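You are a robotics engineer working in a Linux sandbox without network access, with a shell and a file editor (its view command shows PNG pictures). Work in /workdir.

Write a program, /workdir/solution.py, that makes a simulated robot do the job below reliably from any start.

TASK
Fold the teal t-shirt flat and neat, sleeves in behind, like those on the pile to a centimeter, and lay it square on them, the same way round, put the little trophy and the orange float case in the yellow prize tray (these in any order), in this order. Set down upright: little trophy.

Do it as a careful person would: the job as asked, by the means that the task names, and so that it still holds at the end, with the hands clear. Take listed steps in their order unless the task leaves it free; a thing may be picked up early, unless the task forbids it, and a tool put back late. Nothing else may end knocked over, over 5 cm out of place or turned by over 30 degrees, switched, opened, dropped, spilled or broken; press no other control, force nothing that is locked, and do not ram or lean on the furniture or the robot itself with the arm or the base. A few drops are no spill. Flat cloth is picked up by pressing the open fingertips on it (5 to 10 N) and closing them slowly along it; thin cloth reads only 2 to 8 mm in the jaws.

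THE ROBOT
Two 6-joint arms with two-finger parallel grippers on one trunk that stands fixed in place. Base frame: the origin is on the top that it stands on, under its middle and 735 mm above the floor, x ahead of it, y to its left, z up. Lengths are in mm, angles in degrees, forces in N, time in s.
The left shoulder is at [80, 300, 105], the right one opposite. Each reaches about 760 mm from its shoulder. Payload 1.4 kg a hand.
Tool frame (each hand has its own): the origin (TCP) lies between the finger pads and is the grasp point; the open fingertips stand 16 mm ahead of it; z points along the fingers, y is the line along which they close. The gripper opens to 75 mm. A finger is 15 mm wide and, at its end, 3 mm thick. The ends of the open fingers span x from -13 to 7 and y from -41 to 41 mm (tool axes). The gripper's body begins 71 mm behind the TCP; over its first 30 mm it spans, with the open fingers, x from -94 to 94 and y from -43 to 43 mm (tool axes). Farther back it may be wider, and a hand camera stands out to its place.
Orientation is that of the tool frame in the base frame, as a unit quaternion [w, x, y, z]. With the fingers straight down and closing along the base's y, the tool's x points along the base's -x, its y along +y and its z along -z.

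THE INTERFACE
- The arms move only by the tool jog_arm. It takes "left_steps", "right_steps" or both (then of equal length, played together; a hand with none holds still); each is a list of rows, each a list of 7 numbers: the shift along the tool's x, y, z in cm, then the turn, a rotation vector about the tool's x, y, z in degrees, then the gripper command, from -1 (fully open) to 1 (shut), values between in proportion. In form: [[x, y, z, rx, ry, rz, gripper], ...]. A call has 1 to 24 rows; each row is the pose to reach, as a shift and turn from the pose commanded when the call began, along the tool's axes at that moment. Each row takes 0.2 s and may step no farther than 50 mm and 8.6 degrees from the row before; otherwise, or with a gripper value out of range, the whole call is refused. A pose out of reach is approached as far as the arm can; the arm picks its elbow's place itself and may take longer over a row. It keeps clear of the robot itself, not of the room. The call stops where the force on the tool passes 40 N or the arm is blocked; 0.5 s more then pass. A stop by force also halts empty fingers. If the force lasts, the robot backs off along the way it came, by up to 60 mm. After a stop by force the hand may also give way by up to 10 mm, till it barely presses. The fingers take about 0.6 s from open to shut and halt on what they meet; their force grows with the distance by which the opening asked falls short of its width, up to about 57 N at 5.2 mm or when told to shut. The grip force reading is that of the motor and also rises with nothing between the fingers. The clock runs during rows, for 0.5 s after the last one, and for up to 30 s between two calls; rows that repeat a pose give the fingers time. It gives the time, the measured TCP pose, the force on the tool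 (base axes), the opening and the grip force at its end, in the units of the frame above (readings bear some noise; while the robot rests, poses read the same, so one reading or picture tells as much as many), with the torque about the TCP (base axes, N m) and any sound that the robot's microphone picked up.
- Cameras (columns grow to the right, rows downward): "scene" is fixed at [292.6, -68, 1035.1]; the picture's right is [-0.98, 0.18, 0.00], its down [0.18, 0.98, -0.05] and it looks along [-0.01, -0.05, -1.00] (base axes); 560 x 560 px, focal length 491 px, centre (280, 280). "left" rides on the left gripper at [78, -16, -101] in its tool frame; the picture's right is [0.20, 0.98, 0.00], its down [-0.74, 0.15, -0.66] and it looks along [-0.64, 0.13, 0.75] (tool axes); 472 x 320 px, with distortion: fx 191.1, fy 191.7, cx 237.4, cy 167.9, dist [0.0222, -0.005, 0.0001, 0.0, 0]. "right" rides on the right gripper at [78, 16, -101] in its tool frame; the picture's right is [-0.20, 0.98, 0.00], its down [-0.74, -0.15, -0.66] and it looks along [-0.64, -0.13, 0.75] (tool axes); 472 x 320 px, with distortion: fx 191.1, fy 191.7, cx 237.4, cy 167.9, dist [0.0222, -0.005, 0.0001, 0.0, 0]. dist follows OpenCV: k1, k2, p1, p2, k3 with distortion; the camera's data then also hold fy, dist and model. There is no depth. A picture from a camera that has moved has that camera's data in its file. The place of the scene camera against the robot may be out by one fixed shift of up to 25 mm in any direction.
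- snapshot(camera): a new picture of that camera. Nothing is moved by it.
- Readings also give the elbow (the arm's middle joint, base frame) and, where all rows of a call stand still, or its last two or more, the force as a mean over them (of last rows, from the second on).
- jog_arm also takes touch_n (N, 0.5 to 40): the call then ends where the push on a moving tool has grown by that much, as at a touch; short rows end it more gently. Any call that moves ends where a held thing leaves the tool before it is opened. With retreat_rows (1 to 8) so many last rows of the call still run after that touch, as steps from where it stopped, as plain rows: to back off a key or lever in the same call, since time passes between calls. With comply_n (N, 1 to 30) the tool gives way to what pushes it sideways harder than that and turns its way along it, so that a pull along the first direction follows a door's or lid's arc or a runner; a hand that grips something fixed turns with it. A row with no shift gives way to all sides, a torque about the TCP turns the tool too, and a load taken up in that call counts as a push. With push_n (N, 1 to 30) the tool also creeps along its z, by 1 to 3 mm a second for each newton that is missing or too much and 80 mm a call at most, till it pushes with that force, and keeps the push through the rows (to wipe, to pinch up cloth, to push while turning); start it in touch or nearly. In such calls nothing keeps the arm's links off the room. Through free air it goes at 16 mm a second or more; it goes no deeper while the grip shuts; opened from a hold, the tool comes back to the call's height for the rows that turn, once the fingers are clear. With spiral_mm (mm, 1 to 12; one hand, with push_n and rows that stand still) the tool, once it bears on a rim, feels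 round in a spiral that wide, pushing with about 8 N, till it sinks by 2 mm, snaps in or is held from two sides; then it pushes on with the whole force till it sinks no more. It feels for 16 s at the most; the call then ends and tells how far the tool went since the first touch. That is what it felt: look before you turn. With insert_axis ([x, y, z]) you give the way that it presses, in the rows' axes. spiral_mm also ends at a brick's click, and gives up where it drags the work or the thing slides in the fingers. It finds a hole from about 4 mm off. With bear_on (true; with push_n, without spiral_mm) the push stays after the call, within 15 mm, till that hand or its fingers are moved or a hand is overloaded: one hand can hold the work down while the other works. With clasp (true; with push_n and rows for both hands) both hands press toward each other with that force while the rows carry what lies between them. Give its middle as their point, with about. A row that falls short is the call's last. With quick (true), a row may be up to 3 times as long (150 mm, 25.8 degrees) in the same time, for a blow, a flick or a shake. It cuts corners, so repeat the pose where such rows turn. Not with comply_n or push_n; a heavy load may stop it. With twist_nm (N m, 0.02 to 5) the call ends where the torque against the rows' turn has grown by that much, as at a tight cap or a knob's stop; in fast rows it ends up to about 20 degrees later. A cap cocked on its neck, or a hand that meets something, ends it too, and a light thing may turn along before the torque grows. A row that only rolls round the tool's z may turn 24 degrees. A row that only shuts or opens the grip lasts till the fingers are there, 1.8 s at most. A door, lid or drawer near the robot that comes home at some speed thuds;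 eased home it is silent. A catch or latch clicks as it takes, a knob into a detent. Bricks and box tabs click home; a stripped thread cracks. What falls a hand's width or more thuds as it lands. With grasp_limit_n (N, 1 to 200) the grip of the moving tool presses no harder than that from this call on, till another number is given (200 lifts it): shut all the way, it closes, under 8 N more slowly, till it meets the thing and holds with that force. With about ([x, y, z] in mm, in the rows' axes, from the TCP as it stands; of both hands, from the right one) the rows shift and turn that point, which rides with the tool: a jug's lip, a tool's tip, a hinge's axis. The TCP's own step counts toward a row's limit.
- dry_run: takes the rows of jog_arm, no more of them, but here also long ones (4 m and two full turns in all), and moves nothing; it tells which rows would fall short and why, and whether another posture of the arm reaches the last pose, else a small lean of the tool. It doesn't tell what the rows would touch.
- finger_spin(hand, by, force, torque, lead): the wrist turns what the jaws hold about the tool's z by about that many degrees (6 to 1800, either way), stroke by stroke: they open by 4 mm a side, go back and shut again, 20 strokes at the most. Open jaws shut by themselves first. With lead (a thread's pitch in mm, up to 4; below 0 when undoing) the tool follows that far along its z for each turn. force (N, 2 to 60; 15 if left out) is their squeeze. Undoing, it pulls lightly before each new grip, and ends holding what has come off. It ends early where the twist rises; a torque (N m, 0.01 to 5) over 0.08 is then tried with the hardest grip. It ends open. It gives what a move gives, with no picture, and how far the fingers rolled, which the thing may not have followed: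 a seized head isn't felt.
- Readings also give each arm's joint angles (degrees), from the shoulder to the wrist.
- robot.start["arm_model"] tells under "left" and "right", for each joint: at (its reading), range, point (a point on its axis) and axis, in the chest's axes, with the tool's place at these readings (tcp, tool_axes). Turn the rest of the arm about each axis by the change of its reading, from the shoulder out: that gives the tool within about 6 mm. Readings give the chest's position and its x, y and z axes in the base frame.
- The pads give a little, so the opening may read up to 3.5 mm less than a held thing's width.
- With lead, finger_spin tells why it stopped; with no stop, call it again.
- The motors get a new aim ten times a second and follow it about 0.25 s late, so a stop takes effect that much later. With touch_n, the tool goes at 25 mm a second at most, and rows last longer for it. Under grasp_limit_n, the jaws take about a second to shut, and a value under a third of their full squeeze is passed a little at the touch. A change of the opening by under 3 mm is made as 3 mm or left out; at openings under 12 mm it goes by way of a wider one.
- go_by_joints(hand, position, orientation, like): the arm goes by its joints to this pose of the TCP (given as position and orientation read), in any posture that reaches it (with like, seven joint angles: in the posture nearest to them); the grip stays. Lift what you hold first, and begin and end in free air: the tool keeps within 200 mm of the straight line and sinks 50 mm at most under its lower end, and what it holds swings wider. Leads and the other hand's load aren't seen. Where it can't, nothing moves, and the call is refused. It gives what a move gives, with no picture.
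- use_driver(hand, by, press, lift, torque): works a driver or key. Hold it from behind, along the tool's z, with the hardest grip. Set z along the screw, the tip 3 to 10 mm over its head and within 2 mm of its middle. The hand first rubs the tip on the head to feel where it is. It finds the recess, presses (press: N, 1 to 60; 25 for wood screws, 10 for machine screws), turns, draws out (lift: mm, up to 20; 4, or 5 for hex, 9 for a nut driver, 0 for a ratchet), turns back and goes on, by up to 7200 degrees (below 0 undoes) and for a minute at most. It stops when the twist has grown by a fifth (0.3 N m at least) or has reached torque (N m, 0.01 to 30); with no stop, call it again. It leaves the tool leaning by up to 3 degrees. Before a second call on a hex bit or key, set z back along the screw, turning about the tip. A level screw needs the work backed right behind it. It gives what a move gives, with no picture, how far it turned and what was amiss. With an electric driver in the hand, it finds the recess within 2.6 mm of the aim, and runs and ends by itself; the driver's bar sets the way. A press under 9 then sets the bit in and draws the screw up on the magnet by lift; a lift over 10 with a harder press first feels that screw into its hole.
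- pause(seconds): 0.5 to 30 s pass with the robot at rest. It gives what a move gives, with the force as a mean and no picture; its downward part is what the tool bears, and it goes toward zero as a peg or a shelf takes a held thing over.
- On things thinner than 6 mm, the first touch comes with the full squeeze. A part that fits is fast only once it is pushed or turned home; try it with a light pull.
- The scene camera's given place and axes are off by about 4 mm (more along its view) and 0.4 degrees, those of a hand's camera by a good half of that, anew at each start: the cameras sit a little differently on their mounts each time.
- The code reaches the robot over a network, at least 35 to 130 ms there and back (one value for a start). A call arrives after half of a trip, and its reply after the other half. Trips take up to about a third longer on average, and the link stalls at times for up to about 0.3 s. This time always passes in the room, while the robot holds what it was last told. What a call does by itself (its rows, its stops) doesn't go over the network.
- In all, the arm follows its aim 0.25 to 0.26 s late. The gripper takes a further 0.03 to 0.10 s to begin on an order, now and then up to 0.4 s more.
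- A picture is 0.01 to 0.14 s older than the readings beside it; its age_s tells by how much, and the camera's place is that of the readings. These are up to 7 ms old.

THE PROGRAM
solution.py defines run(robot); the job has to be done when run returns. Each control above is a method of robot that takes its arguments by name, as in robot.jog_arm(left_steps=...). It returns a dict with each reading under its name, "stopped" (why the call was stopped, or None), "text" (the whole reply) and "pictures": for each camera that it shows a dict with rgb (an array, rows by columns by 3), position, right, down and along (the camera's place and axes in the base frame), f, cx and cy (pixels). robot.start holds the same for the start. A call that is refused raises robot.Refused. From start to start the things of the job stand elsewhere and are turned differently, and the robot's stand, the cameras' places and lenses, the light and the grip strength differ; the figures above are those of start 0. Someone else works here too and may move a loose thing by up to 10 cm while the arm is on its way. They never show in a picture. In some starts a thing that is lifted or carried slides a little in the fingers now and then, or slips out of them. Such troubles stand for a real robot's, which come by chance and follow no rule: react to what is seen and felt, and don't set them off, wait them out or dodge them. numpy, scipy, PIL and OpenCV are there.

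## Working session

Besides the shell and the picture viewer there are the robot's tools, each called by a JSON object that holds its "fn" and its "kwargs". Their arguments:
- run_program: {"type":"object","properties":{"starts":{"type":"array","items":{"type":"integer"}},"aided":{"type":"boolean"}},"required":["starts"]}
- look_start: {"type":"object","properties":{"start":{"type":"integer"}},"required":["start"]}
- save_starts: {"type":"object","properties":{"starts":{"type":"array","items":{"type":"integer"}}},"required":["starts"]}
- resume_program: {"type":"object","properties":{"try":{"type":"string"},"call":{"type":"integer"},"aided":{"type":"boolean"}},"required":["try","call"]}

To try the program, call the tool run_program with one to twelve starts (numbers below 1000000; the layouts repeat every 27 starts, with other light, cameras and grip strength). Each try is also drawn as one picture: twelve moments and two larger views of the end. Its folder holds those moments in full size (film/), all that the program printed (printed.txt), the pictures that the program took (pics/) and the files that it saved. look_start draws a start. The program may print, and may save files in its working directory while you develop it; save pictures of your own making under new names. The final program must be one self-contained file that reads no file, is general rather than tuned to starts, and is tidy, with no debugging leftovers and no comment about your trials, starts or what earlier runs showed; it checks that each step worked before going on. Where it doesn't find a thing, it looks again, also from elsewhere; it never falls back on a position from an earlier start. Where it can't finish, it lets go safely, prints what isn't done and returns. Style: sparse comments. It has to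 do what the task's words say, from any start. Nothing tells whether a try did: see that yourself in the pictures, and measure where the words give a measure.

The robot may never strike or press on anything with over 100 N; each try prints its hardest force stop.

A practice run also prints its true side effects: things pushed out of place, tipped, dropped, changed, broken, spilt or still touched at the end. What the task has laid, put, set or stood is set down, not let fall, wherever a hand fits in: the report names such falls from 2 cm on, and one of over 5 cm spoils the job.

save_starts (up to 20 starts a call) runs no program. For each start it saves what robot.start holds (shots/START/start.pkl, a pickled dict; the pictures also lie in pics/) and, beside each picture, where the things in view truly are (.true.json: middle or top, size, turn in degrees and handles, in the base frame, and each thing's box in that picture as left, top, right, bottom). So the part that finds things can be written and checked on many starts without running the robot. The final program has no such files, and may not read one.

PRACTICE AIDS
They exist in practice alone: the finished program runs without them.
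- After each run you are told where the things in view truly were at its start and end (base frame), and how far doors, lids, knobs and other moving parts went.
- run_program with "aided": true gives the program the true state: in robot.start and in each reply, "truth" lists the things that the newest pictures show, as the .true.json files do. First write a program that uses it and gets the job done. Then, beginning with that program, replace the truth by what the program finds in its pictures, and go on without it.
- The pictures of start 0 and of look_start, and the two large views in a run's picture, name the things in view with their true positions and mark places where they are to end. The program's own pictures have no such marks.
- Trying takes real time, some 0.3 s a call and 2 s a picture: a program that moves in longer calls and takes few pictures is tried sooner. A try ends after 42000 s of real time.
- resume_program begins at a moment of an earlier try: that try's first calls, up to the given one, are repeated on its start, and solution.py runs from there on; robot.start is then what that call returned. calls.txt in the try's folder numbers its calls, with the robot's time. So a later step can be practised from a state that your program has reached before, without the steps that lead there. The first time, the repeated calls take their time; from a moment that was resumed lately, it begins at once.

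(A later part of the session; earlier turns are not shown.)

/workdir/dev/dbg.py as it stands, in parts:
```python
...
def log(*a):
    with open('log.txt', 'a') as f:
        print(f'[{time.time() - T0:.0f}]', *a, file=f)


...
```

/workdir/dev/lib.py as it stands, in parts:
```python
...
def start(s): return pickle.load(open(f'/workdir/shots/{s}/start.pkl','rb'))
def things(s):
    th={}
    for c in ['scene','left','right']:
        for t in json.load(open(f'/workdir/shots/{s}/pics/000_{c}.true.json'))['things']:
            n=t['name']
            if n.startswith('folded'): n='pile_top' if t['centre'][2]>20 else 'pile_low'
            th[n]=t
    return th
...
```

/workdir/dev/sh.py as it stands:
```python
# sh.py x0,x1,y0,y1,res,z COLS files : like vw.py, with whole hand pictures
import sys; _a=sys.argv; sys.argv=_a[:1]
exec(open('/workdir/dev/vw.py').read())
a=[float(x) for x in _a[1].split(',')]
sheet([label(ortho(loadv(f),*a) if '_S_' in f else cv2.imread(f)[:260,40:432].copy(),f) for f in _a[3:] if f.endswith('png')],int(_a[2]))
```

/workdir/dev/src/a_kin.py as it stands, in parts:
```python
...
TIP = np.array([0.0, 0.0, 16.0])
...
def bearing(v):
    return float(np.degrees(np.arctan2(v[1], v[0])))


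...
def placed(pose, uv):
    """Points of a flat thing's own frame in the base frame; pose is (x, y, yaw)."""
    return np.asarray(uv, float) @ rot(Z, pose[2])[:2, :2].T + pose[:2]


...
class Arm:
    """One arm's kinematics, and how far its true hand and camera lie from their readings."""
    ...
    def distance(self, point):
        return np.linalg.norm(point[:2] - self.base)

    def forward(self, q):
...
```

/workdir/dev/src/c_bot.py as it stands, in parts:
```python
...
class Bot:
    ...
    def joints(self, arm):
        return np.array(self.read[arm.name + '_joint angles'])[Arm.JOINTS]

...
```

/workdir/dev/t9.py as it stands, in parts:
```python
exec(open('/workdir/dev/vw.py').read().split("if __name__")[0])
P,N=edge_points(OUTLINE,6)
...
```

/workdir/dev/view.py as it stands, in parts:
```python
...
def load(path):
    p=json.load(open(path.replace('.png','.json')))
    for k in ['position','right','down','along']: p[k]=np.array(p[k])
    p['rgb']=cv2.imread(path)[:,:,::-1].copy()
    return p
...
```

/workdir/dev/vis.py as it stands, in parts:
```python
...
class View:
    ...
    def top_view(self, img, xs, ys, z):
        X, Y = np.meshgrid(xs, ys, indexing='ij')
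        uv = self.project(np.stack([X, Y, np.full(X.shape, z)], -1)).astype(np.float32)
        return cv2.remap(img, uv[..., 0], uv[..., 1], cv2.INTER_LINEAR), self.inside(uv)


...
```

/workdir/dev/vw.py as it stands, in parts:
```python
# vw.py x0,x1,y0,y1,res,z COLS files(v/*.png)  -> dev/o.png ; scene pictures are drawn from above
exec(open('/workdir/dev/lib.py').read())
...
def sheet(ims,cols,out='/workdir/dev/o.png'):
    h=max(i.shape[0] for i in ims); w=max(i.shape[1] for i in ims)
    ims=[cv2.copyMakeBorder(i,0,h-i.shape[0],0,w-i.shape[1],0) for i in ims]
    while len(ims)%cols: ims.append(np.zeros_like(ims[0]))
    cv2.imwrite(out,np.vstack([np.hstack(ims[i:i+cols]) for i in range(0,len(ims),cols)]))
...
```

{"fn": "resume_program", "kwargs": {"try": "025_start12", "call": 67, "aided": true}}

```text
start 12: the program ran to its end; ended at 80 s after 25 calls; force stops 0; side effects: none; picture: runs/041_start12/film.png
truly, at the start (base frame, mm): teal t-shirt middle [344.0, -117.0, 2.0], its own corners (two of the hem, then the upper outer ends) [[572.0, 54.0, 2.0], [579.0, -279.0, 2.0], [234.0, -372.0, 3.0], [224.0, 133.0, 3.0]], the middle of its top edge [141.0, -121.0, 2.0], 100% lying open; little trophy middle [511.0, -324.0, 26.0], turned -59.0 degrees; derby tray top [312.0, -472.0, 4.0], turned 95.0 degrees; orange float case middle [525.0, -456.0, 11.0], turned 95.0 degrees; folded teal t-shirt middle [352.0, 287.0, 31.0], turned 96.0 degrees; folded teal t-shirt middle [352.0, 280.0, 10.0], turned 94.0 degrees; spoon case middle [392.0, 457.0, 8.0], turned 82.0 degrees; sinker tin middle [302.0, 455.0, 8.0], turned 90.0 degrees; jig case middle [482.0, 460.0, 8.0], turned 96.0 degrees; yellow prize tray middle [312.0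, -472.0, 14.0], turned 95.0 degrees; flat box left side middle [399.0, 541.0, 2.0], turned to 0.0 degrees (shut 90.0, open 0.0); flat box left back ear middle [305.0, 541.0, 2.0], turned to 0.0 degrees (shut 90.0, open 0.0); flat box left front ear middle [495.0, 541.0, 2.0], turned to -0.0 degrees (shut 90.0, open 0.0); flat box middle [399.0, 655.0, 2.0], turned 90.0 degrees; flat box front wall middle [493.0, 655.0, 2.0], turned to -0.0 degrees (shut 90.0, open 0.0); flat box wall top middle [519.0, 655.0, 2.0], turned to -0.0 degrees (shut 90.0, open 0.0)
truly, at the end (base frame, mm): teal t-shirt middle [293.0, -96.0, 5.0], its own corners (two of the hem, then the upper outer ends) [[514.0, -29.0, 14.0], [523.0, -230.0, 2.0], [175.0, -310.0, 2.0], [188.0, -119.0, 15.0]], the middle of its top edge [92.0, -68.0, 2.0], 78% lying open; little trophy middle [511.0, -324.0, 26.0], turned -59.0 degrees; derby tray top [312.0, -472.0, 4.0], turned 95.0 degrees; orange float case middle [525.0, -456.0, 11.0], turned 95.0 degrees; yellow prize tray middle [312.0, -472.0, 14.0], turned 95.0 degrees; folded teal t-shirt middle [352.0, 287.0, 31.0], turned 96.0 degrees; folded teal t-shirt middle [352.0, 280.0, 10.0], turned 94.0 degrees
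truly, parts that move: flat box left side turns from 90 (shut) to 0 (open) degrees: 0 at the start, 0 to 0 on the way, 0 at the end; flat box left back ear turns from 90 (shut) to 0 (open) degrees: 0 at the start, 0 to 0 on the way, 0 at the end; flat box left front ear turns from 90 (shut) to 0 (open) degrees: -0 at the start, -0 to -0 on the way, -0 at the end; flat box front wall turns from 90 (shut) to 0 (open) degrees: -0 at the start, -0 to -0 on the way, -0 at the end; flat box wall top turns from 90 (shut) to 0 (open) degrees: -0 at the start, -0 to -0 on the way, -0 at the end; flat box left lid wing turns from 90 (shut) to 0 (open) degrees: 0 at the start, 0 to 0 on the way, 0 at the end; flat box lid turns from 90 (shut) to 0 (open) degrees: -0 at the start, -0 to -0 on the way, -0 at the end; flat box lid flap turns from 90 (shut) to 0 (open) degrees: 0 at the start, 0 to 0 on the way, 0 at the end
```

{"fn": "resume_program", "kwargs": {"try": "025_start12", "call": 67, "aided": true}}

```text
start 12: the program ran to its end; ended at 84 s after 25 calls; force stops 0; side effects: none; picture: runs/042_start12/film.png
truly, at the start (base frame, mm): teal t-shirt middle [344.0, -117.0, 2.0], its own corners (two of the hem, then the upper outer ends) [[572.0, 54.0, 2.0], [579.0, -279.0, 2.0], [234.0, -372.0, 3.0], [224.0, 133.0, 3.0]], the middle of its top edge [141.0, -121.0, 2.0], 100% lying open; little trophy middle [511.0, -324.0, 26.0], turned -59.0 degrees; derby tray top [312.0, -472.0, 4.0], turned 95.0 degrees; orange float case middle [525.0, -456.0, 11.0], turned 95.0 degrees; folded teal t-shirt middle [352.0, 287.0, 31.0], turned 96.0 degrees; folded teal t-shirt middle [352.0, 280.0, 10.0], turned 94.0 degrees; spoon case middle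 [392.0, 457.0, 8.0], turned 82.0 degrees; sinker tin middle [302.0, 455.0, 8.0], turned 90.0 degrees; jig case middle [482.0, 460.0, 8.0], turned 96.0 degrees; yellow prize tray middle [312.0, -472.0, 14.0], turned 95.0 degrees; flat box left side middle [399.0, 541.0, 2.0], turned to 0.0 degrees (shut 90.0, open 0.0); flat box left back ear middle [305.0, 541.0, 2.0], turned to 0.0 degrees (shut 90.0, open 0.0); flat box left front ear middle [495.0, 541.0, 2.0], turned to -0.0 degrees (shut 90.0, open 0.0); flat box middle [399.0, 655.0, 2.0], turned 90.0 degrees; flat box front wall middle [493.0, 655.0, 2.0], turned to -0.0 degrees (shut 90.0, open 0.0); flat box wall top middle [519.0, 655.0, 2.0], turned to -0.0 degrees (shut 90.0, open 0.0)
truly, at the end (base frame, mm): teal t-shirt middle [294.0, -93.0, 5.0], its own corners (two of the hem, then the upper outer ends) [[521.0, -29.0, 21.0], [521.0, -227.0, 2.0], [172.0, -308.0, 2.0], [186.0, -121.0, 12.0]], the middle of its top edge [94.0, -57.0, 2.0], 77% lying open; little trophy middle [511.0, -324.0, 26.0], turned -59.0 degrees; derby tray top [312.0, -472.0, 4.0], turned 95.0 degrees; orange float case middle [525.0, -456.0, 11.0], turned 95.0 degrees; yellow prize tray middle [312.0, -472.0, 14.0], turned 95.0 degrees; folded teal t-shirt middle [352.0, 287.0, 31.0], turned 96.0 degrees; folded teal t-shirt middle [352.0, 280.0, 10.0], turned 94.0 degrees
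truly, parts that move: flat box left side turns from 90 (shut) to 0 (open) degrees: 0 at the start, 0 to 0 on the way, 0 at the end; flat box left back ear turns from 90 (shut) to 0 (open) degrees: 0 at the start, 0 to 0 on the way, 0 at the end; flat box left front ear turns from 90 (shut) to 0 (open) degrees: -0 at the start, -0 to -0 on the way, -0 at the end; flat box front wall turns from 90 (shut) to 0 (open) degrees: -0 at the start, -0 to -0 on the way, -0 at the end; flat box wall top turns from 90 (shut) to 0 (open) degrees: -0 at the start, -0 to -0 on the way, -0 at the end; flat box left lid wing turns from 90 (shut) to 0 (open) degrees: 0 at the start, 0 to 0 on the way, 0 at the end; flat box lid turns from 90 (shut) to 0 (open) degrees: -0 at the start, -0 to -0 on the way, -0 at the end; flat box lid flap turns from 90 (shut) to 0 (open) degrees: 0 at the start, 0 to 0 on the way, 0 at the end
```

```bash
cd /workdir; cat > dev/f.sh <<'E'
# f.sh runs : flap trials
cd /workdir
for r in "$@"; do echo == $r; grep -E "^\[[0-9]+\] (variant|gaps|grips|fold|flap|packet|half |corners)" runs/$r*/log.txt | cut -d']' -f2- | sed 's/  */ /g;s/\[ /[/g;s/\.0\([],]\)/\1/g' | cut -c1-190; done
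E
bash dev/f.sh 039 040 041 042; python3 dev/sh.py 60,560,-250,70,1.3,8 5 $(ls runs/0{38,39,40,41,42}*/v/*S_flap.png) $(ls runs/0{38,39,40,41,42}*/v/*r_flap.png) $(ls runs/0{38,39,40,41,42}*/v/*r_held.png)
```

```text
== 039
 variant {'hem': {1: ((8.5, 8.5), 22, None, 0, 80)}}
 gaps [0, 1.9]
 gaps [1.6]
 grips [102.3 238.2] [433.6 147.4]
 flap {'centre': [299, -92, 4], 'top_z': 23, 'own_corners': [[523, -11, 11], [532, -219, 2], [189, -314, 2], [194, -122, 11]], 'lies_open': 0.79, 'neck': [96, -68, 2]}
 fold 1 [84.2 85.6 86.3 86.6 87.5 90.3 91.5 94.5 97.3 99.5 99.1 96.4]
== 040
 variant {'hem': {1: ((10, 3), 26, 105, 13, 0)}}
 gaps [0, 1.9]
 gaps [2.9]
 grips [103.7 238.5] [428.4 148.5]
 flap {'centre': [299, -90, 4], 'top_z': 27, 'own_corners': [[523, -22, 19], [532, -217, 2], [184, -307, 2], [193, -122, 12]], 'lies_open': 0.78, 'neck': [98, -60, 2]}
 fold 1 [83.8 83.8 84.7 83.5 84.4 86.5 88.2 88.7 89.5 90.7 89.7 87.7]
== 041
 variant {'hem': {1: ((3, 10), 26, 160, -13, 40)}}
 gaps [1.6, 1.9]
 grips [103.3 238.2] [445. 153.7]
 flap {'centre': [293, -96, 5], 'top_z': 35, 'own_corners': [[514, -29, 14], [523, -230, 2], [175, -310, 2], [188, -119, 15]], 'lies_open': 0.78, 'neck': [92, -68, 2]}
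 fold 1 [78. 79.5 81.7 81.5 83. 86. 87.6 87.7 87.4 82.7 79. 73.8]
== 042
 variant {'hem': {1: ((12, 12), 30, None, 0, 0)}}
 gaps [2.5, 1.8]
 grips [102.4 238.9] [436. 143.6]
 flap {'centre': [294, -93, 5], 'top_z': 37, 'own_corners': [[521, -29, 21], [521, -227, 2], [172, -308, 2], [186, -121, 12]], 'lies_open': 0.77, 'neck': [94, -57, 2]}
 fold 1 [86.9 86.7 86.4 85.3 83.9 85. 85.2 84.1 80.9 77.6 73.5 nan]
```

View /workdir/dev/o.png

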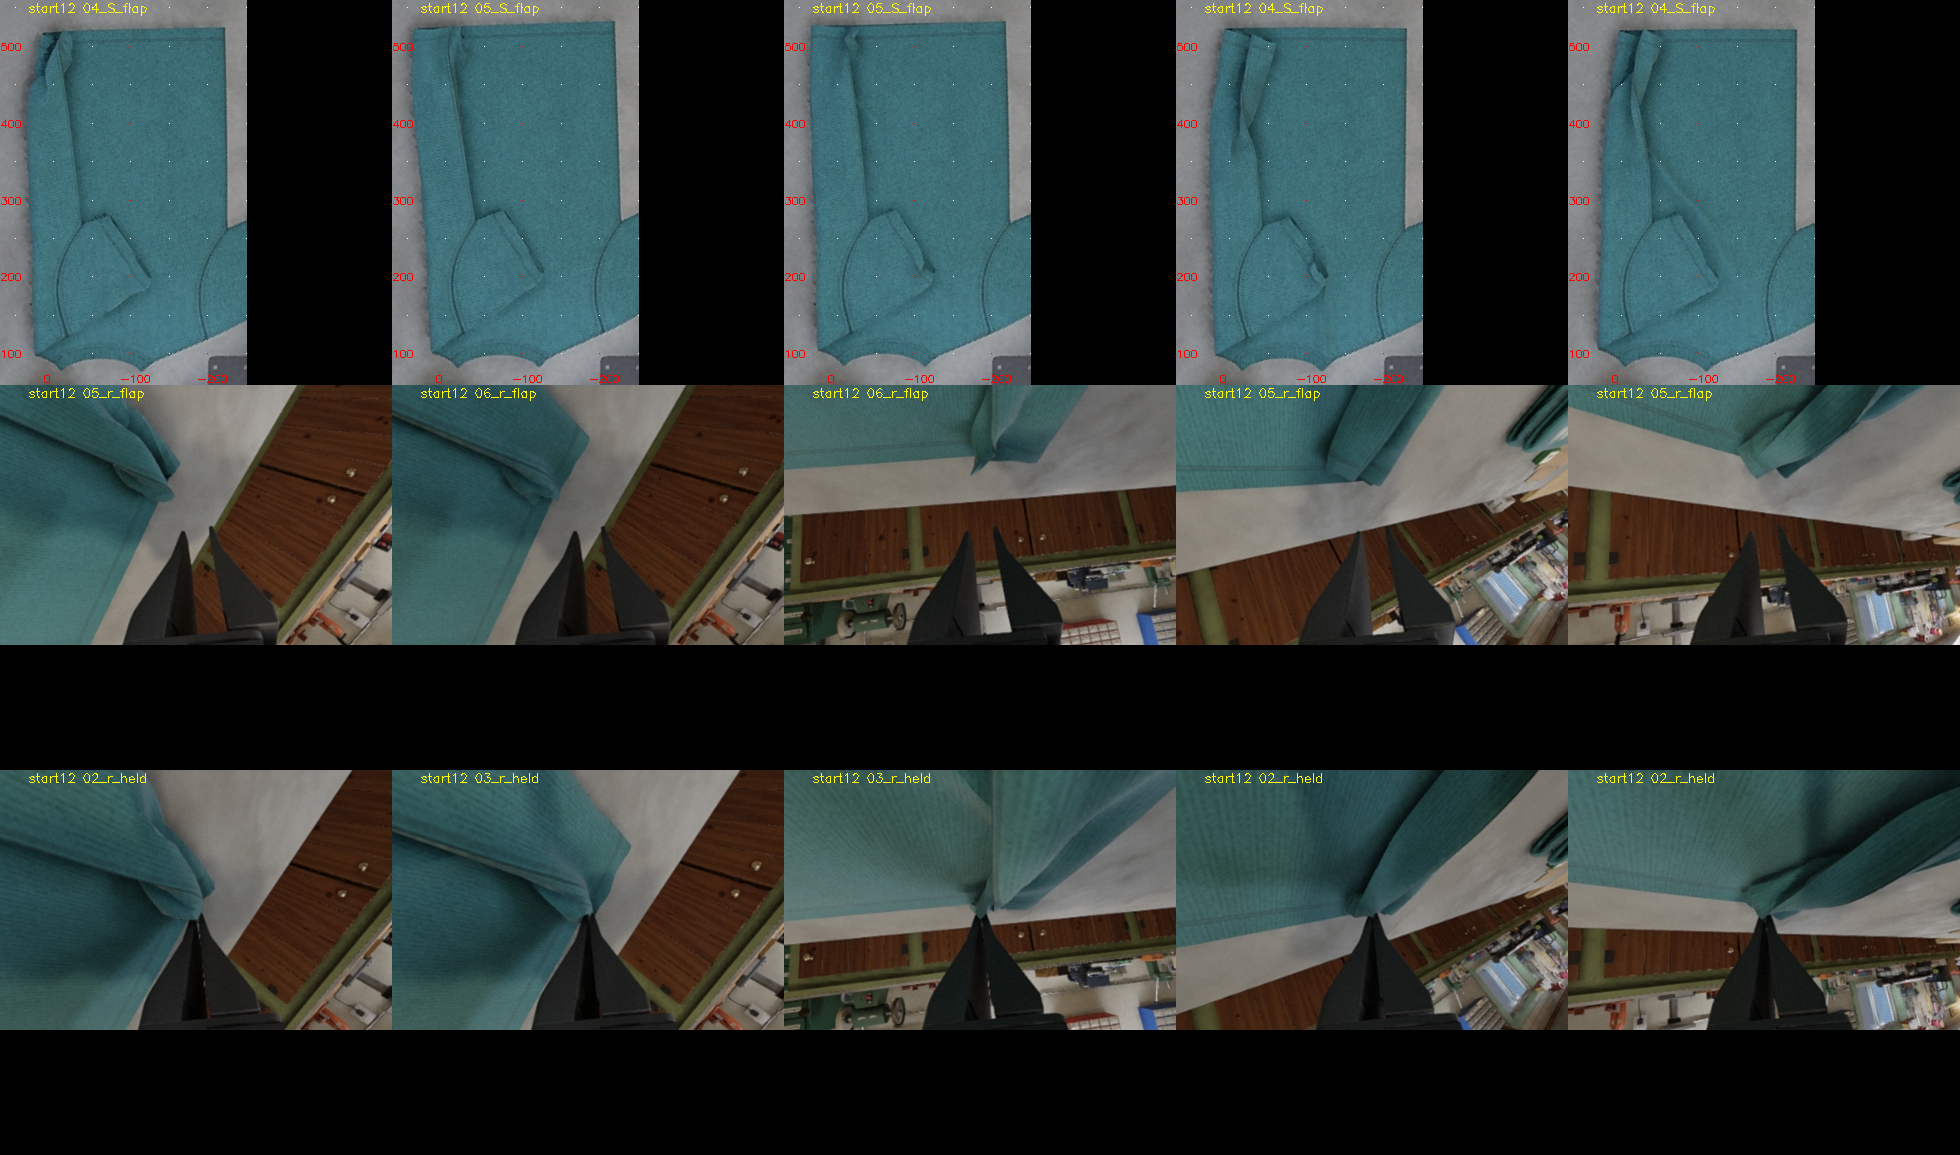

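```bash
cd /workdir
cat dev/lib.py | head -40; cat dev/vw.py; cat > /tmp/lay.py <<'E'
import sys; sys.argv=sys.argv[:1]
exec(open('/workdir/dev/vw.py').read())
ims=[]
for n in range(27):
    st=start(n); v=View(st['pictures']['scene']); th=things(n)
    res=4.5; xs=np.arange(850,-60,-res); ys=np.arange(700,-700,-res)
    im=v.top_view(v.rgb,xs,ys,0)[0][:,:,::-1].copy()
    px=lambda p:(int((700-p[1])/res),int((850-p[0])/res))
    import json,glob
    P=[t for f in glob.glob(f'/workdir/shots/{n}/pics/*.true.json') for t in (lambda j: j if isinstance(j,list) else j.get('things',j))(json.load(open(f))) if t['name'].startswith('folded')]
    if P:
        p=max(P,key=lambda t:t['centre'][2]); fr=np.r_[p['centre'][:2],p['yaw']-90]
        for dv,c in((0,(0,0,255)),(-272,(0,255,255))):
            cv2.polylines(im,[np.array([px(q) for q in placed(fr,np.array([(-114,-94),(114,-94),(114,94),(-114,94)])+[0,dv])])],True,c,1)
    cv2.putText(im,str(n),(3,14),0,.5,(0,255,255),1); ims.append(im)
sheet(ims,6)
E
python3 /tmp/lay.py
```

```text
import pickle, json, glob, os, sys, time
for _f in sorted(glob.glob('/workdir/dev/src/*.py')): exec(open(_f).read())
np.set_printoptions(precision=1,suppress=True,linewidth=200)
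def start(s): return pickle.load(open(f'/workdir/shots/{s}/start.pkl','rb'))
def things(s):
    th={}
    for c in ['scene','left','right']:
        for t in json.load(open(f'/workdir/shots/{s}/pics/000_{c}.true.json'))['things']:
            n=t['name']
            if n.startswith('folded'): n='pile_top' if t['centre'][2]>20 else 'pile_low'
            th[n]=t
    return th
def true_pose(t):
    c=np.array(t['own_corners'])[:,:2]; n=np.array(t['neck'])[:2]
    u=(c[0]+c[1])/2-n; v=(c[3]-c[2])+(c[0]-c[1]); 
    d=u/np.linalg.norm(u)+2*np.array([v[1],-v[0]])/np.linalg.norm(v)
    yaw=np.degrees(np.arctan2(d[1],d[0]))
    m=(c.sum(0)+n)/5-rot([0,0,1],yaw)[:2,:2]@[(434*2+88*2)/5,0]
    return np.r_[m,yaw]
def loadpic(path):
    p=json.load(open(path.replace('.png','.json')))
    p['rgb']=cv2.imread(path)[:,:,::-1].copy()
    return p
# vw.py x0,x1,y0,y1,res,z COLS files(v/*.png)  -> dev/o.png ; scene pictures are drawn from above
exec(open('/workdir/dev/lib.py').read())
def loadv(f):
    d=pickle.load(open(f[:-4]+'.pkl','rb'))
    v=View(dict(rgb=cv2.imread(f)[:,:,::-1].copy(),position=d['pos'],right=d['R'][:,0],down=d['R'][:,1],along=d['R'][:,2],f=d['f'][0],fy=d['f'][1],cx=d['c'][0]+.5,cy=d['c'][1]+.5,dist=d['k']))
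    v.truth=d['truth']
    if '_S_' not in f: v.free[235:]=0
    return v
def ortho(v,x0,x1,y0,y1,res,z=2):
    im=v.top_view(v.rgb,np.arange(x1,x0,-res),np.arange(y1,y0,-res),z)[0][:,:,::-1].copy()
    for x in range(int(np.ceil(x0/50))*50,int(x1),50):
        for y in range(int(np.ceil(y0/50))*50,int(y1),50):
            im[min(int((x1-x)/res),im.shape[0]-1),min(int((y1-y)/res),im.shape[1]-1)]=(0,0,255) if x%100==0 and y%100==0 else (255,255,255)
    for x in range(int(np.ceil(x0/100))*100,int(x1),100): cv2.putText(im,str(x),(0,int((x1-x)/res)+4),0,0.35,(0,0,255))
    for y in range(int(np.ceil(y0/100))*100,int(y1),100): cv2.putText(im,str(y),(int((y1-y)/res)-10,im.shape[0]-3),0,0.35,(0,0,255))
    return im
def sheet(ims,cols,out='/workdir/dev/o.png'):
    h=max(i.shape[0] for i in ims); w=max(i.shape[1] for i in ims)
    ims=[cv2.copyMakeBorder(i,0,h-i.shape[0],0,w-i.shape[1],0) for i in ims]
    while len(ims)%cols: ims.append(np.zeros_like(ims[0]))
    cv2.imwrite(out,np.vstack([np.hstack(ims[i:i+cols]) for i in range(0,len(ims),cols)]))
def label(im,f):
    cv2.putText(im,f.split('/')[-3].split('_')[1]+' '+os.path.basename(f)[:-4],(28,12),0,0.42,(0,255,255),1); return im
if __name__=='__main__' and len(sys.argv)>3:
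    a=[float(x) for x in sys.argv[1].split(',')]; ims=[]
    for f in [f for f in sys.argv[3:] if f.endswith("png")]:
        if '_S_' in f: im=ortho(loadv(f),*a)
        else: im=cv2.imread(f)[0:230,105:385].copy()
        ims.append(label(im,f))
    sheet(ims,int(sys.argv[2]))
```

View /workdir/dev/o.png

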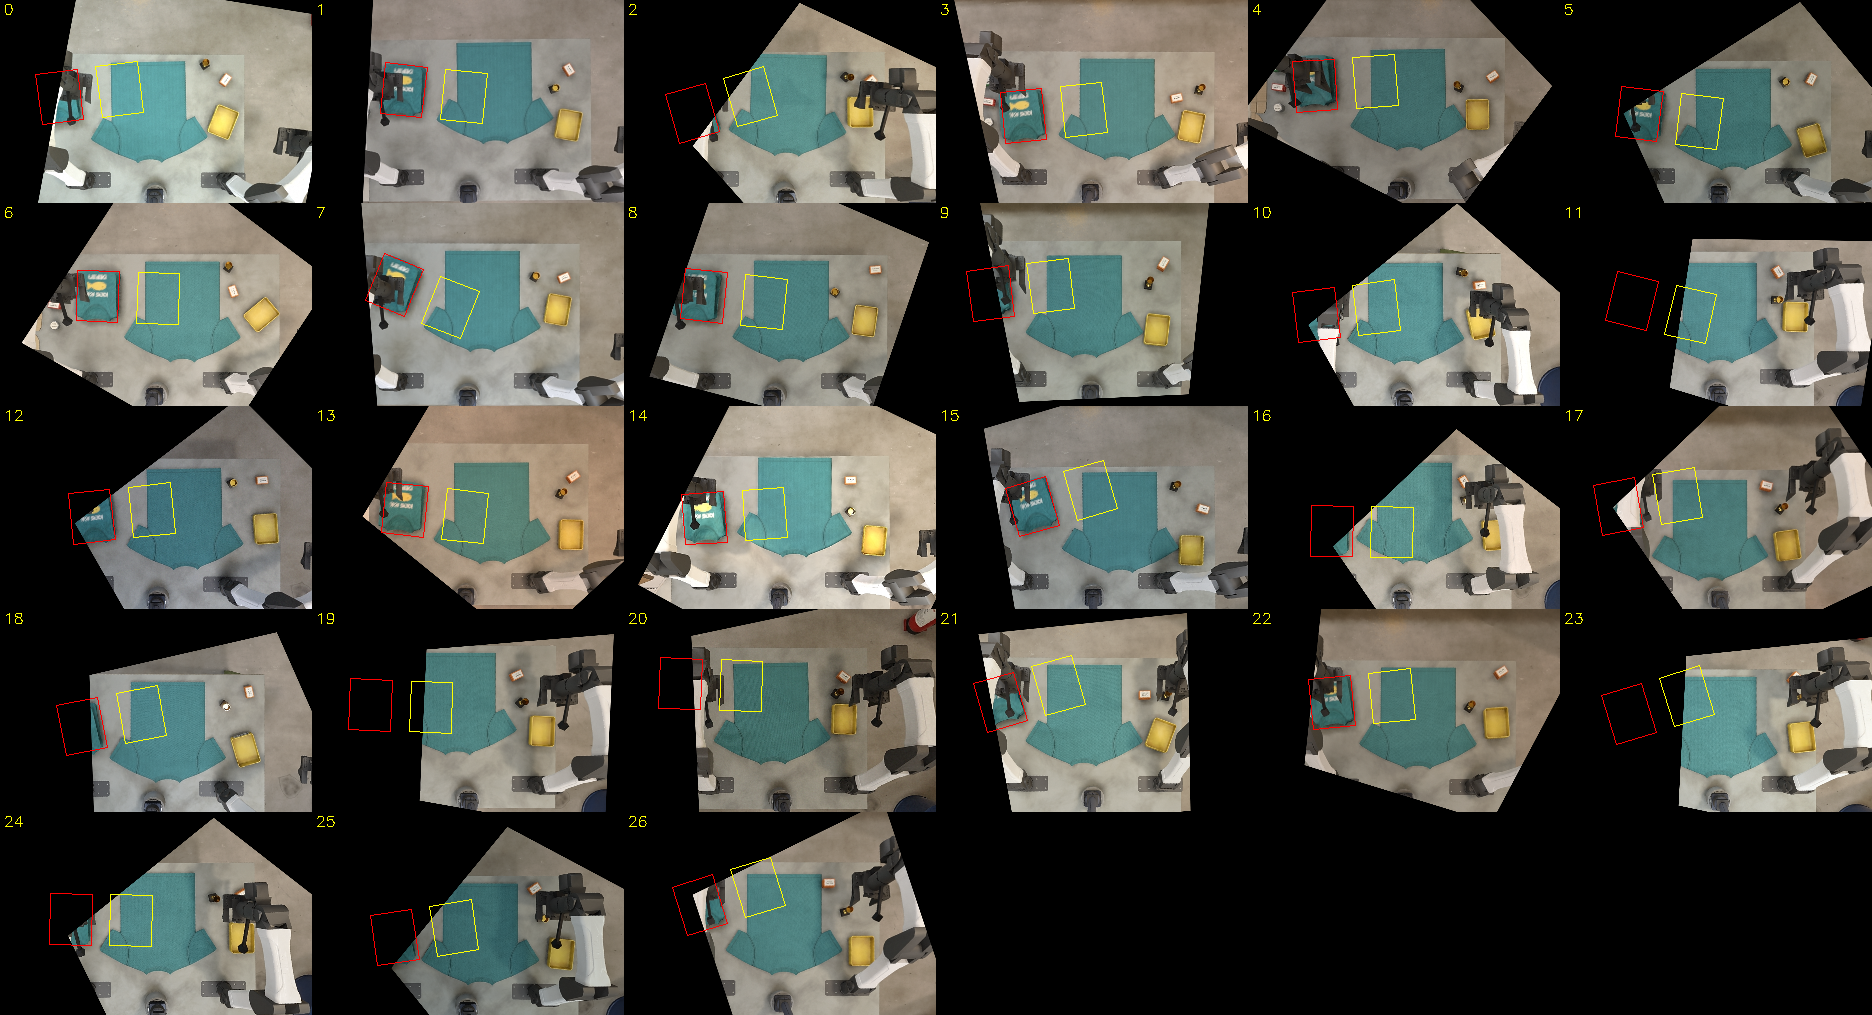

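```bash
cd /workdir; grep -E "^\[[0-9]+\] (CORN|gap|packet|print)" runs/037_start12/log.txt | cut -d']' -f2- | sed 's/  */ /g;s/\[ /[/g' | cut -c1-170; python3 - <<'E'
import pickle,glob
f=sorted(glob.glob('/workdir/runs/037_start12/v/*.pkl'))[-1]
d=pickle.load(open(f,'rb'))
for k,t in d['all'].items():
    if 'shirt' in k: print(k,{a:b for a,b in t.items() if a!='box'})
E
cat dev/co.py; grep -h -E "^\[[0-9]+\] (trouble|search|close|grip |tray|set )" runs/025_start{26,12,25}/log.txt | cut -d']' -f2- | sed 's/  */ /g;s/\[ /[/g' | cut -c1-130 | head -60
```

```text
 packet [376.9 48.9 14.9] [220.2 195.8] 0.8892045454545454
 packet [382.1 24.4 3.7] [220.6 194.7] 0.8724
 CORN before [-89 -346 16] [101 -357 25] [106 -173 16] [-93 -175 7] neck [-97. -250. 9.] hem [-80. -274. 10. -92. -247. 15.] top 39.0 pile [0. 0.] 0
 gap 7.6 z 0.8834664180751304 [-1.9 6. 4. ]
 CORN p0 [-90 -133 25] [103 -127 16] [81 5 146] [-90 -29 109] neck [-88. -64. 81.] hem [-87. -87. 63. -83. -56. 88.] top 176.0 pile [0. 0.] 0
 CORN p1 [-86 -108 53] [106 -104 51] [84 64 133] [-83 46 128] neck [-84. -12. 76.] hem [-87. -42. 57. -79. 3. 80.] top 172.0 pile [0. 0.] 0
 CORN p2 [-98 -82 50] [103 -82 63] [91 104 52] [-92 87 73] neck [-98. 9. 51.] hem [-92. -26. 52. -91. 23. 55.] top 80.0 pile [0. 0.] 0
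 CORN hand [-10.5 76.6] 78.82228254734602
 CORN laid [-98 -83 49] [103 -83 62] [92 104 51] [-94 86 70] neck [-98. 7. 50.] hem [-93. -26. 52. -92. 23. 55.] top 80.0 pile [0. 0.] 0
 CORN hand [70.2 62.6] [84.8 61.5] 50.693646736379215
 CORN stroke [-98 -83 47] [104 -83 60] [97 103 47] [-89 88 76] neck [-97. 10. 51.] hem [-92. -26. 52. -91. 24. 54.] top 82.0 pile [0. 0.] 0
 CORN hand [-61.1 55.3] [-79.8 56.7] 51.755277961218894
 CORN stroke [-100 -84 45] [102 -82 63] [95 104 52] [-101 90 69] neck [-98. 7. 44.] hem [-94. -26. 52. -93. 23. 49.] top 79.0 pile [0. 0.] 0
teal t-shirtFalse {'name': 'teal t-shirt', 'centre': [355.0, 293.0, 53.0], 'corners': [[436.0, 400.0, 52.0], [242.0, 366.0, 69.0], [261.0, 193.0, 45.0], [462.0, 216.0, 63.0]], 'top_z': 79.0, 'own_corners': [[261.0, 251.0, 52.0], [257.0, 300.0, 49.0], [356.0, 255.0, 46.0], [329.0, 328.0, 54.0]], 'lies_open': 0.28, 'neck': [254.0, 284.0, 44.0]}
folded teal t-shirtTrue {'name': 'folded teal t-shirt', 'centre': [352.0, 287.0, 31.0], 'size': [189.0, 229.0, 21.0], 'yaw': 96.0, 'tilt': 0, 'foot_top_z': [21.0, 42.0]}
folded teal t-shirtFalse {'name': 'folded teal t-shirt', 'centre': [352.0, 280.0, 10.0], 'size': [189.0, 229.0, 21.0], 'yaw': 94.0, 'tilt': 0, 'foot_top_z': [-2.0, 22.0]}
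# co.py RUN starts : the packet's true corners, in its own frame on the table and in the pile's frame on the pile
import sys,glob; _a=sys.argv; sys.argv=_a[:1]
exec(open('/workdir/dev/vw.py').read())
for s in _a[2:]:
    last=None; print('==',s)
    fs=sorted(glob.glob(f'/workdir/runs/{_a[1]}_start{s}/v/*.pkl'))
    k=[i for i,f in enumerate(fs) if 'S_half.' in f]
    for f in fs[k[0]:] if k else []:
        d=pickle.load(open(f,'rb')); a=d['all']; t=a.get('teal t-shirtFalse') or a.get('teal t-shirtTrue')
        if not any(x['name']=='teal t-shirt' for x in d['truth']) or any(x in f for x in('edge','over','laid')): continue
        c=np.array(t['corners']); p=a['folded teal t-shirtTrue']
        if t['centre'][2]>30: fr=np.r_[p['centre'][:2],p['yaw']-90]
        else:
            m=c[:,:2].mean(0); y=bearing(m-t['neck'][:2]); l=local(np.r_[m,y],c); o=np.argsort(np.arctan2(l[:,1],l[:,0]))
            e=(c[o[1]]-c[o[0]]+c[o[2]]-c[o[3]]); fr=np.r_[m,bearing(e)]
        l=local(fr,c); o=np.argsort(np.arctan2(l[:,1],l[:,0]))
        if last is not None and np.abs(c-last).max()<6: continue
        last=c
        print(f.split('/')[-1][:-4].ljust(12),np.round(fr).astype(int),*np.round(np.c_[l,c[:,2]][o]).astype(int),'neck',np.round(local(fr,t['neck'])).astype(int),'mid',np.round(local(fr,t['centre'])).astype(int),'top',t['top_z'])
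 search yellow prize tray [222.8 -353.8 91. ] 0.94 true [224. -353. 90.]
 search little trophy [398.4 -284.9 17. ] 0.52 true [398. -285. 104.]
 search orange float case [523.9 -211.5 90. ] 0.78 true [523. -210. 91.]
 search yellow prize tray [222.8 -353.8 91. ] 0.94 true [224. -353. 90.]
 search little trophy [398.4 -285.4 16. ] 0.51 true [398. -285. 104.]
 search orange float case [523.4 -211.5 91. ] 0.8 true [523. -210. 91.]
 close little trophy [396.8 -287. 15. ] 0.53 true [398. -285. 104.]
 close little trophy [397.8 -287.1 15. ] 0.51 true [398. -285. 104.]
 grip little trophy [397.8 -287.1 2.4] gap 33.5 tilt 0.0
 tray [224. -355.5 89. ] 0.9228809956767134 true [224. -353. 90.] slot [-0.4 -20.8]
 set [-0.5 0.2 4.3] 33.5
 search yellow prize tray [222.7 -353.8 90. ] 0.86 true [224. -353. 90.]
 search little trophy [247.4 -355.9 -1. ] 0.24 true [245. -352. 75.]
 search orange float case [523.4 -211.5 91. ] 0.8 true [523. -210. 91.]
 close orange float case [523.8 -211.2 91.5] 0.8 true [523. -210. 91.]
 close orange float case [523.7 -211. 90.5] 0.8 true [523. -210. 91.]
 grip orange float case [523.7 -211. 1.2] gap 33.5 tilt 0.0
 trouble a move was cut short: out of reach
 search yellow prize tray [223.3 -353.3 90. ] 0.73 true [224. -353. 90.]
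 search little trophy [247.4 -355.9 -1. ] 0.25 true [245. -352. 75.]
 search orange float case [193.7 -349.9 17. ] 0.05 true [188. -327. -173.]
 search orange float case [476.7 -568.7 132. ] 0.09 true [188. -327. -173.]
 search orange float case [400. -330. 0.] -1.0 true [188. -327. -173.]
 search orange float case [458.5 -620.8 135. ] -0.02 true [188. -327. -173.]
 search yellow prize tray [314.2 -473.3 95. ] 0.84 true [312. -472. 95.]
 search little trophy [514.3 -324.2 36. ] 0.45 true [511. -324. -59.]
 search orange float case [525.6 -458.8 94. ] 0.76 true [525. -456. 95.]
 search yellow prize tray [314.2 -473.3 95. ] 0.85 true [312. -472. 95.]
 search little trophy [514.3 -324.2 36. ] 0.45 true [511. -324. -59.]
 search orange float case [525.6 -458.8 94. ] 0.76 true [525. -456. 95.]
 close little trophy [511. -325.3 31.5] 0.39 true [511. -324. -59.]
 close little trophy [510.4 -325. 28. ] 0.58 true [511. -324. -59.]
 grip little trophy [510.4 -325. 1. ] gap 33.4 tilt 6.000000000000026
 tray [310.8 -475. 94. ] 0.8075738855281699 true [312. -472. 95.] slot [-1.5 -24. ]
 set [-1.2 -0.5 3.8] 33.4
 search yellow prize tray [314.2 -473.3 95. ] 0.73 true [312. -472. 95.]
 search little trophy [337.3 -475.9 60. ] 0.29 true [337. -471. -29.]
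 search orange float case [525.6 -458.8 94. ] 0.75 true [525. -456. 95.]
 close orange float case [523.1 -457.7 94. ] 0.83 true [525. -456. 95.]
 close orange float case [522.8 -457.6 94.5] 0.78 true [525. -456. 95.]
 grip orange float case [522.8 -457.6 0.8] gap 49.5 tilt 18.000000000000007
 tray [310. -475. 94.] 0.6120701636244719 true [312. -472. 95.] slot [-1.5 -24. ]
 set [1.2 -2.2 16.1] 49.6
 search yellow prize tray [313.2 -471.8 95. ] 0.5 true [312. -472. 95.]
 search little trophy [83. -299.2 68.5] 0.27 true [301. -460. -60.]
 search orange float case [341.5 -480.3 40.5] 0.62 true [340. -476. 40.]
 trouble the little trophy is out of reach
 search yellow prize tray [313.2 -471.8 95. ] 0.5 true [312. -472. 95.]
 search little trophy [83. -299.2 68.5] 0.26 true [301. -460. -60.]
 search orange float case [341.3 -480.2 40. ] 0.63 true [340. -476. 40.]
 trouble the little trophy is out of reach
 search yellow prize tray [313.2 -471.8 95. ] 0.5 true [312. -472. 95.]
 search little trophy [83. -299.2 68.5] 0.26 true [301. -460. -60.]
 search orange float case [341.5 -480.3 40.5] 0.61 true [340. -476. 40.]
 trouble the little trophy is out of reach
 search yellow prize tray [313.2 -471.8 95. ] 0.5 true [312. -472. 95.]
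 search little trophy [83. -299.2 68.5] 0.25 true [301. -460. -60.]
 search orange float case [341.5 -480.3 40.5] 0.63 true [340. -476. 40.]
 trouble the little trophy is out of reach
 search yellow prize tray [313.2 -471.8 95. ] 0.5 true [312. -472. 95.]
```

```bash
cd /workdir; grep -n -B4 -A3 "trouble a move" runs/025_start26/log.txt | cut -c1-420 | head -20; grep -h -B3 -A1 "\['" runs/025_start15/log.txt | cut -c1-420 | head; grep -l "reach" runs/025*/log.txt;  grep -h -E "^\[[0-9]+\] (trouble|grip |set )" runs/025_start*/log.txt | cut -d']' -f2- | sed 's/  */ /g;s/\[ /[/g' | cut -c1-90 | uniq -c; cat runs/025*/printed.txt | cut -c1-150
```

```text
307-[2567] grip orange float case [ 523.7 -211.     1.2] gap 33.5 tilt 0.0
308-[2571]  t=238.2 r aim=[ 523.7 -211.    41.2] d=[ 0.5 -1.2  0.3] dr=[ 0.1 -0.2  0.2] F=[-1.5  0.9 -2. ] gap=33.5 gf=16.4 
309-[2580]  t=241.9 r aim=[ 194.7 -353.8   41.2] d=[ 5.2 39.9 -0.8] dr=[ -0.    0.2 -31.6] F=[-0.5  1.3  0. ] gap=33.5 gf=16.4 
310-[2580] ["right hand out of reach, approached as far as the arm can: row 15 (row 15: the arm would meet the robot's body; short by 5.0 mm and 4.0 degrees)"]
311:[2580] trouble a move was cut short: out of reach
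312-[2582]  t=242.6 l aim=[185. 485. 205.] d=[-1.2  0.5 -0.6] dr=[0.1 0.4 0.1] F=[ 0.8 -0.2  0.7] gap=24.2 gf=0.1 
313-[2585]  t=244.2 r aim=[ 199.8 -313.8   95. ] d=[ 0.  -0.2 -1.4] dr=[0.  0.1 0.5] F=[-2.5  0.4 -3.5] gap=59.5 gf=0.1 
314-[2587]  t=245.5 r aim=[ 185. -485.  205.] d=[ 0.6 -0.5 -2.3] dr=[ 0.1  0.1 -0.1] F=[-0.2  2.1 -3. ] gap=59.5 gf=0.1 
runs/025_start0/log.txt
runs/025_start12/log.txt
runs/025_start15/log.txt
runs/025_start2/log.txt
runs/025_start22/log.txt
runs/025_start26/log.txt
runs/025_start7/log.txt
runs/025_start9/log.txt
      1  grip orange float case [503.5 -306.9 2.4] gap 33.5 tilt 6.000000000000026
      1  set [-0.7 -0.9 3.2] 33.5
      1  grip little trophy [571.5 -216.8 3.2] gap 33.5 tilt 24.000000000000004
      1  set [0.5 -1.1 4.2] 33.5
      5  trouble the little trophy is out of reach
      1  grip little trophy [510.4 -325. 1. ] gap 33.4 tilt 6.000000000000026
      1  set [-1.2 -0.5 3.8] 33.4
      1  grip orange float case [522.8 -457.6 0.8] gap 49.5 tilt 18.000000000000007
      1  set [1.2 -2.2 16.1] 49.6
      5  trouble the little trophy is out of reach
      1  grip orange float case [375.2 -486.2 1.2] gap 33.6 tilt 0.0
      1  set [-0.6 0.1 3.8] 33.6
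      1  grip little trophy [476.5 -363.8 4.3] gap 33.6 tilt 0.0
      1  set [0.1 0.1 4.3] 33.6
      1  grip little trophy [421.9 -284.4 1.5] gap 33.7 tilt 0.0
      1  set [0.6 -1. 4.7] 33.7
      1  grip orange float case [503.1 -277.8 2.2] gap 33.7 tilt 3.0000000000000444
      1  set [-0.4 -1.6 4.1] 33.7
      1  grip orange float case [490.7 -373.8 -1.2] gap 33.5 tilt 3.0000000000000444
      1  set [0. -0.2 3.5] 33.5
      1  grip little trophy [509.7 -273.8 0.7] gap 33.5 tilt 6.000000000000026
      1  trouble a move was cut short: stopped in row 1 (right hand): the held thing left the tool
      1  grip little trophy [510.2 -272.6 -1.3] gap 33.5 tilt 6.000000000000026
      1  set [-0.9 -0.5 5.3] 33.5
      4  trouble the little trophy is out of reach
      1  grip little trophy [462.5 -252. 3.2] gap 33.7 tilt 0.0
      1  set [0.2 -0.1 5. ] 33.7
      1  grip orange float case [628.4 -274.8 -0.3] gap 33.7 tilt 42.0
      1  trouble no place for the orange float case was found in the tray
      1  grip orange float case [622.4 -268.3 -0.6] gap 49.8 tilt 36.0
      1  trouble no place for the orange float case was found in the tray
      1  grip orange float case [618.7 -270.3 -0.4] gap 50.2 tilt 32.99999999999999
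      1  trouble no place for the orange float case was found in the tray
      1  grip orange float case [614.8 -269.8 0.1] gap 49.5 tilt 29.999999999999993
      1  trouble no place for the orange float case was found in the tray
      1  grip orange float case [605.2 -276.8 0.3] gap 49.5 tilt 26.999999999999996
      1  trouble no place for the orange float case was found in the tray
      1  grip orange float case [595.4 -277. 0.5] gap 49.5 tilt 26.999999999999996
      1  trouble no place for the orange float case was found in the tray
      1  grip little trophy [395.9 -231.3 2.1] gap 33.9 tilt 0.0
      1  set [-0.8 -1.1 4.2] 33.6
      6  trouble the little trophy is out of reach
      1  grip little trophy [383.4 -328.3 -2.2] gap 33.5 tilt 0.0
      1  set [1. -2.1 5. ] 33.5
      1  grip orange float case [488.6 -232.4 -3.1] gap 33.6 tilt 0.0
      1  set [2.7 -0.5 6.3] 33.6
      1  grip little trophy [397.8 -287.1 2.4] gap 33.5 tilt 0.0
      1  set [-0.5 0.2 4.3] 33.5
      1  grip orange float case [523.7 -211. 1.2] gap 33.5 tilt 0.0
      1  trouble a move was cut short: out of reach
      1  grip orange float case [452.8 -337.3 2.7] gap 33.5 tilt 0.0
      1  set [-0.4 -1.3 4.4] 33.5
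      2  trouble the little trophy is not where it was
      1  grip little trophy [556.3 -227.8 -0.1] gap 33.4 tilt 21.0
      1  set [-0.5 0.8 5.1] 33.4
      3  trouble the little trophy is not where it was
      1  grip little trophy [521.5 -294. 3.7] gap 33.6 tilt 8.999999999999984
      1  set [-1. -0.2 3.8] 33.6
      6  trouble the little trophy is out of reach
      1  grip little trophy [471.5 -247.2 2.1] gap 33.6 tilt 0.0
      1  set [-0.5 -0.8 3.8] 33.6
      6  trouble the little trophy is out of reach
Not done, the t-shirt: the print was not seen
Not done, the prize tray: not seen standing in the tray: little trophy
Not done, the t-shirt: the print was not seen
Not done, the prize tray: not seen standing in the tray: little trophy
Not done, the t-shirt: a move was cut short: out of reach
Not done, the t-shirt: the print was not seen
Not done, the t-shirt: the t-shirt does not lie as it should
Not done, the prize tray: not seen standing in the tray: little trophy
Not done, the t-shirt: the print was not seen
Not done, the prize tray: not seen standing in the tray: orange float case
Not done, the t-shirt: the print was not seen
Not done, the prize tray: not seen standing in the tray: little trophy, orange float case
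Not done, the t-shirt: the print was not seen
Not done, the t-shirt: the print was not seen
Not done, the prize tray: not seen standing in the tray: orange float case
Not done, the t-shirt: the print was not seen
Not done, the prize tray: not seen standing in the tray: little trophy
Not done, the t-shirt: the print was not seen
Not done, the prize tray: not seen standing in the tray: little trophy, orange float case
Not done, the t-shirt: the print was not seen
Not done, the prize tray: not seen standing in the tray: little trophy, orange float case
```

```bash
cd /workdir; cat > /tmp/h.py <<'E'
exec(open('/workdir/dev/lib.py').read())
import json
st=start(26); arm=Arm(st,'right')
L=[json.loads(l) for l in open('/workdir/runs/025_start26/joints.txt')]
for l in L:
    if l[0]=='right' and np.linalg.norm(np.array(l[4])-l[5])>30:
        for q in (l[1],l[2]):
            p,R,pts,_=arm.forward(np.array(q)); tip=p+R@TIP
            print(np.round(q),tip,'cam',arm.distance(tip+R@[100,16,-117]),tip+R@[100,16,-117],'body',arm.distance(tip-120*R[:,2]),bearing(R[:2,0]))
# nearest that worked
best=[]
for f in glob.glob('/workdir/runs/02[25]*/joints.txt'):
    s=int(f.split('start')[1].split('/')[0]); st=start(s); A={h:Arm(st,h) for h in('left','right')}
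    for l in map(json.loads,open(f)):
        if np.linalg.norm(l[4][:2]-A[l[0]].base)<230:
            a=A[l[0]]; p,R,pts,_=a.forward(np.array(l[2])); tip=p+R@TIP
            best.append((round(a.distance(tip+R@[100,-16*a.side,-117])),round(a.distance(tip-120*R[:,2])),round(tip[2]),s,l[0],round(np.linalg.norm(np.array(l[4])-l[5]))))
print(sorted(set(best))[:14]); print(sorted(set(best),key=lambda b:b[1])[:6])
T=[(round(np.linalg.norm(np.array(things(s)['yellow prize tray']['centre'][:2])-[60,-300])),s) for s in range(27)]; print(sorted(T))
E
python3 /tmp/h.py; grep -rn "dry_run" dev/*.py | head -3
```

```text
[-14. -21. 137.  62.  90. -33.] [ 193.6 -356.    40.2] cam 79.26600684057138 [  90.7 -373.   154.5] body 141.8766959551581 -161.01935619418614
[ -8. -19. 136.  62.  90.   5.] [ 199.9 -313.5   39.4] cam 49.33811069039054 [ 103.1 -276.3  154.3] body 137.9893179406637 167.39546449363596
[(9, 91, 105, 15, 'right', 73), (25, 69, 163, 15, 'right', 3), (49, 138, 39, 26, 'right', 40), (49, 138, 93, 26, 'right', 1), (49, 150, 153, 16, 'left', 3), (60, 156, 173, 9, 'left', 1), (60, 156, 175, 22, 'left', 1), (60, 156, 176, 20, 'left', 1), (61, 153, 176, 16, 'left', 3), (61, 157, 176, 26, 'left', 1), (61, 160, 92, 15, 'right', 4), (61, 160, 176, 6, 'left', 2), (62, 156, 176, 0, 'left', 1), (62, 156, 176, 7, 'left', 1)]
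[(25, 69, 163, 15, 'right', 3), (9, 91, 105, 15, 'right', 73), (67, 125, 45, 26, 'right', 107), (113, 130, 55, 9, 'left', 3), (114, 131, 56, 9, 'left', 2), (112, 132, 56, 20, 'left', 2)]
[(170, 17), (172, 26), (189, 15), (192, 5), (204, 25), (209, 18), (214, 9), (214, 21), (215, 14), (221, 23), (236, 19), (237, 16), (244, 24), (259, 0), (259, 13), (261, 3), (263, 10), (265, 1), (267, 4), (274, 11), (284, 8), (291, 20), (298, 22), (302, 2), (305, 12), (329, 7), (330, 6)]
```

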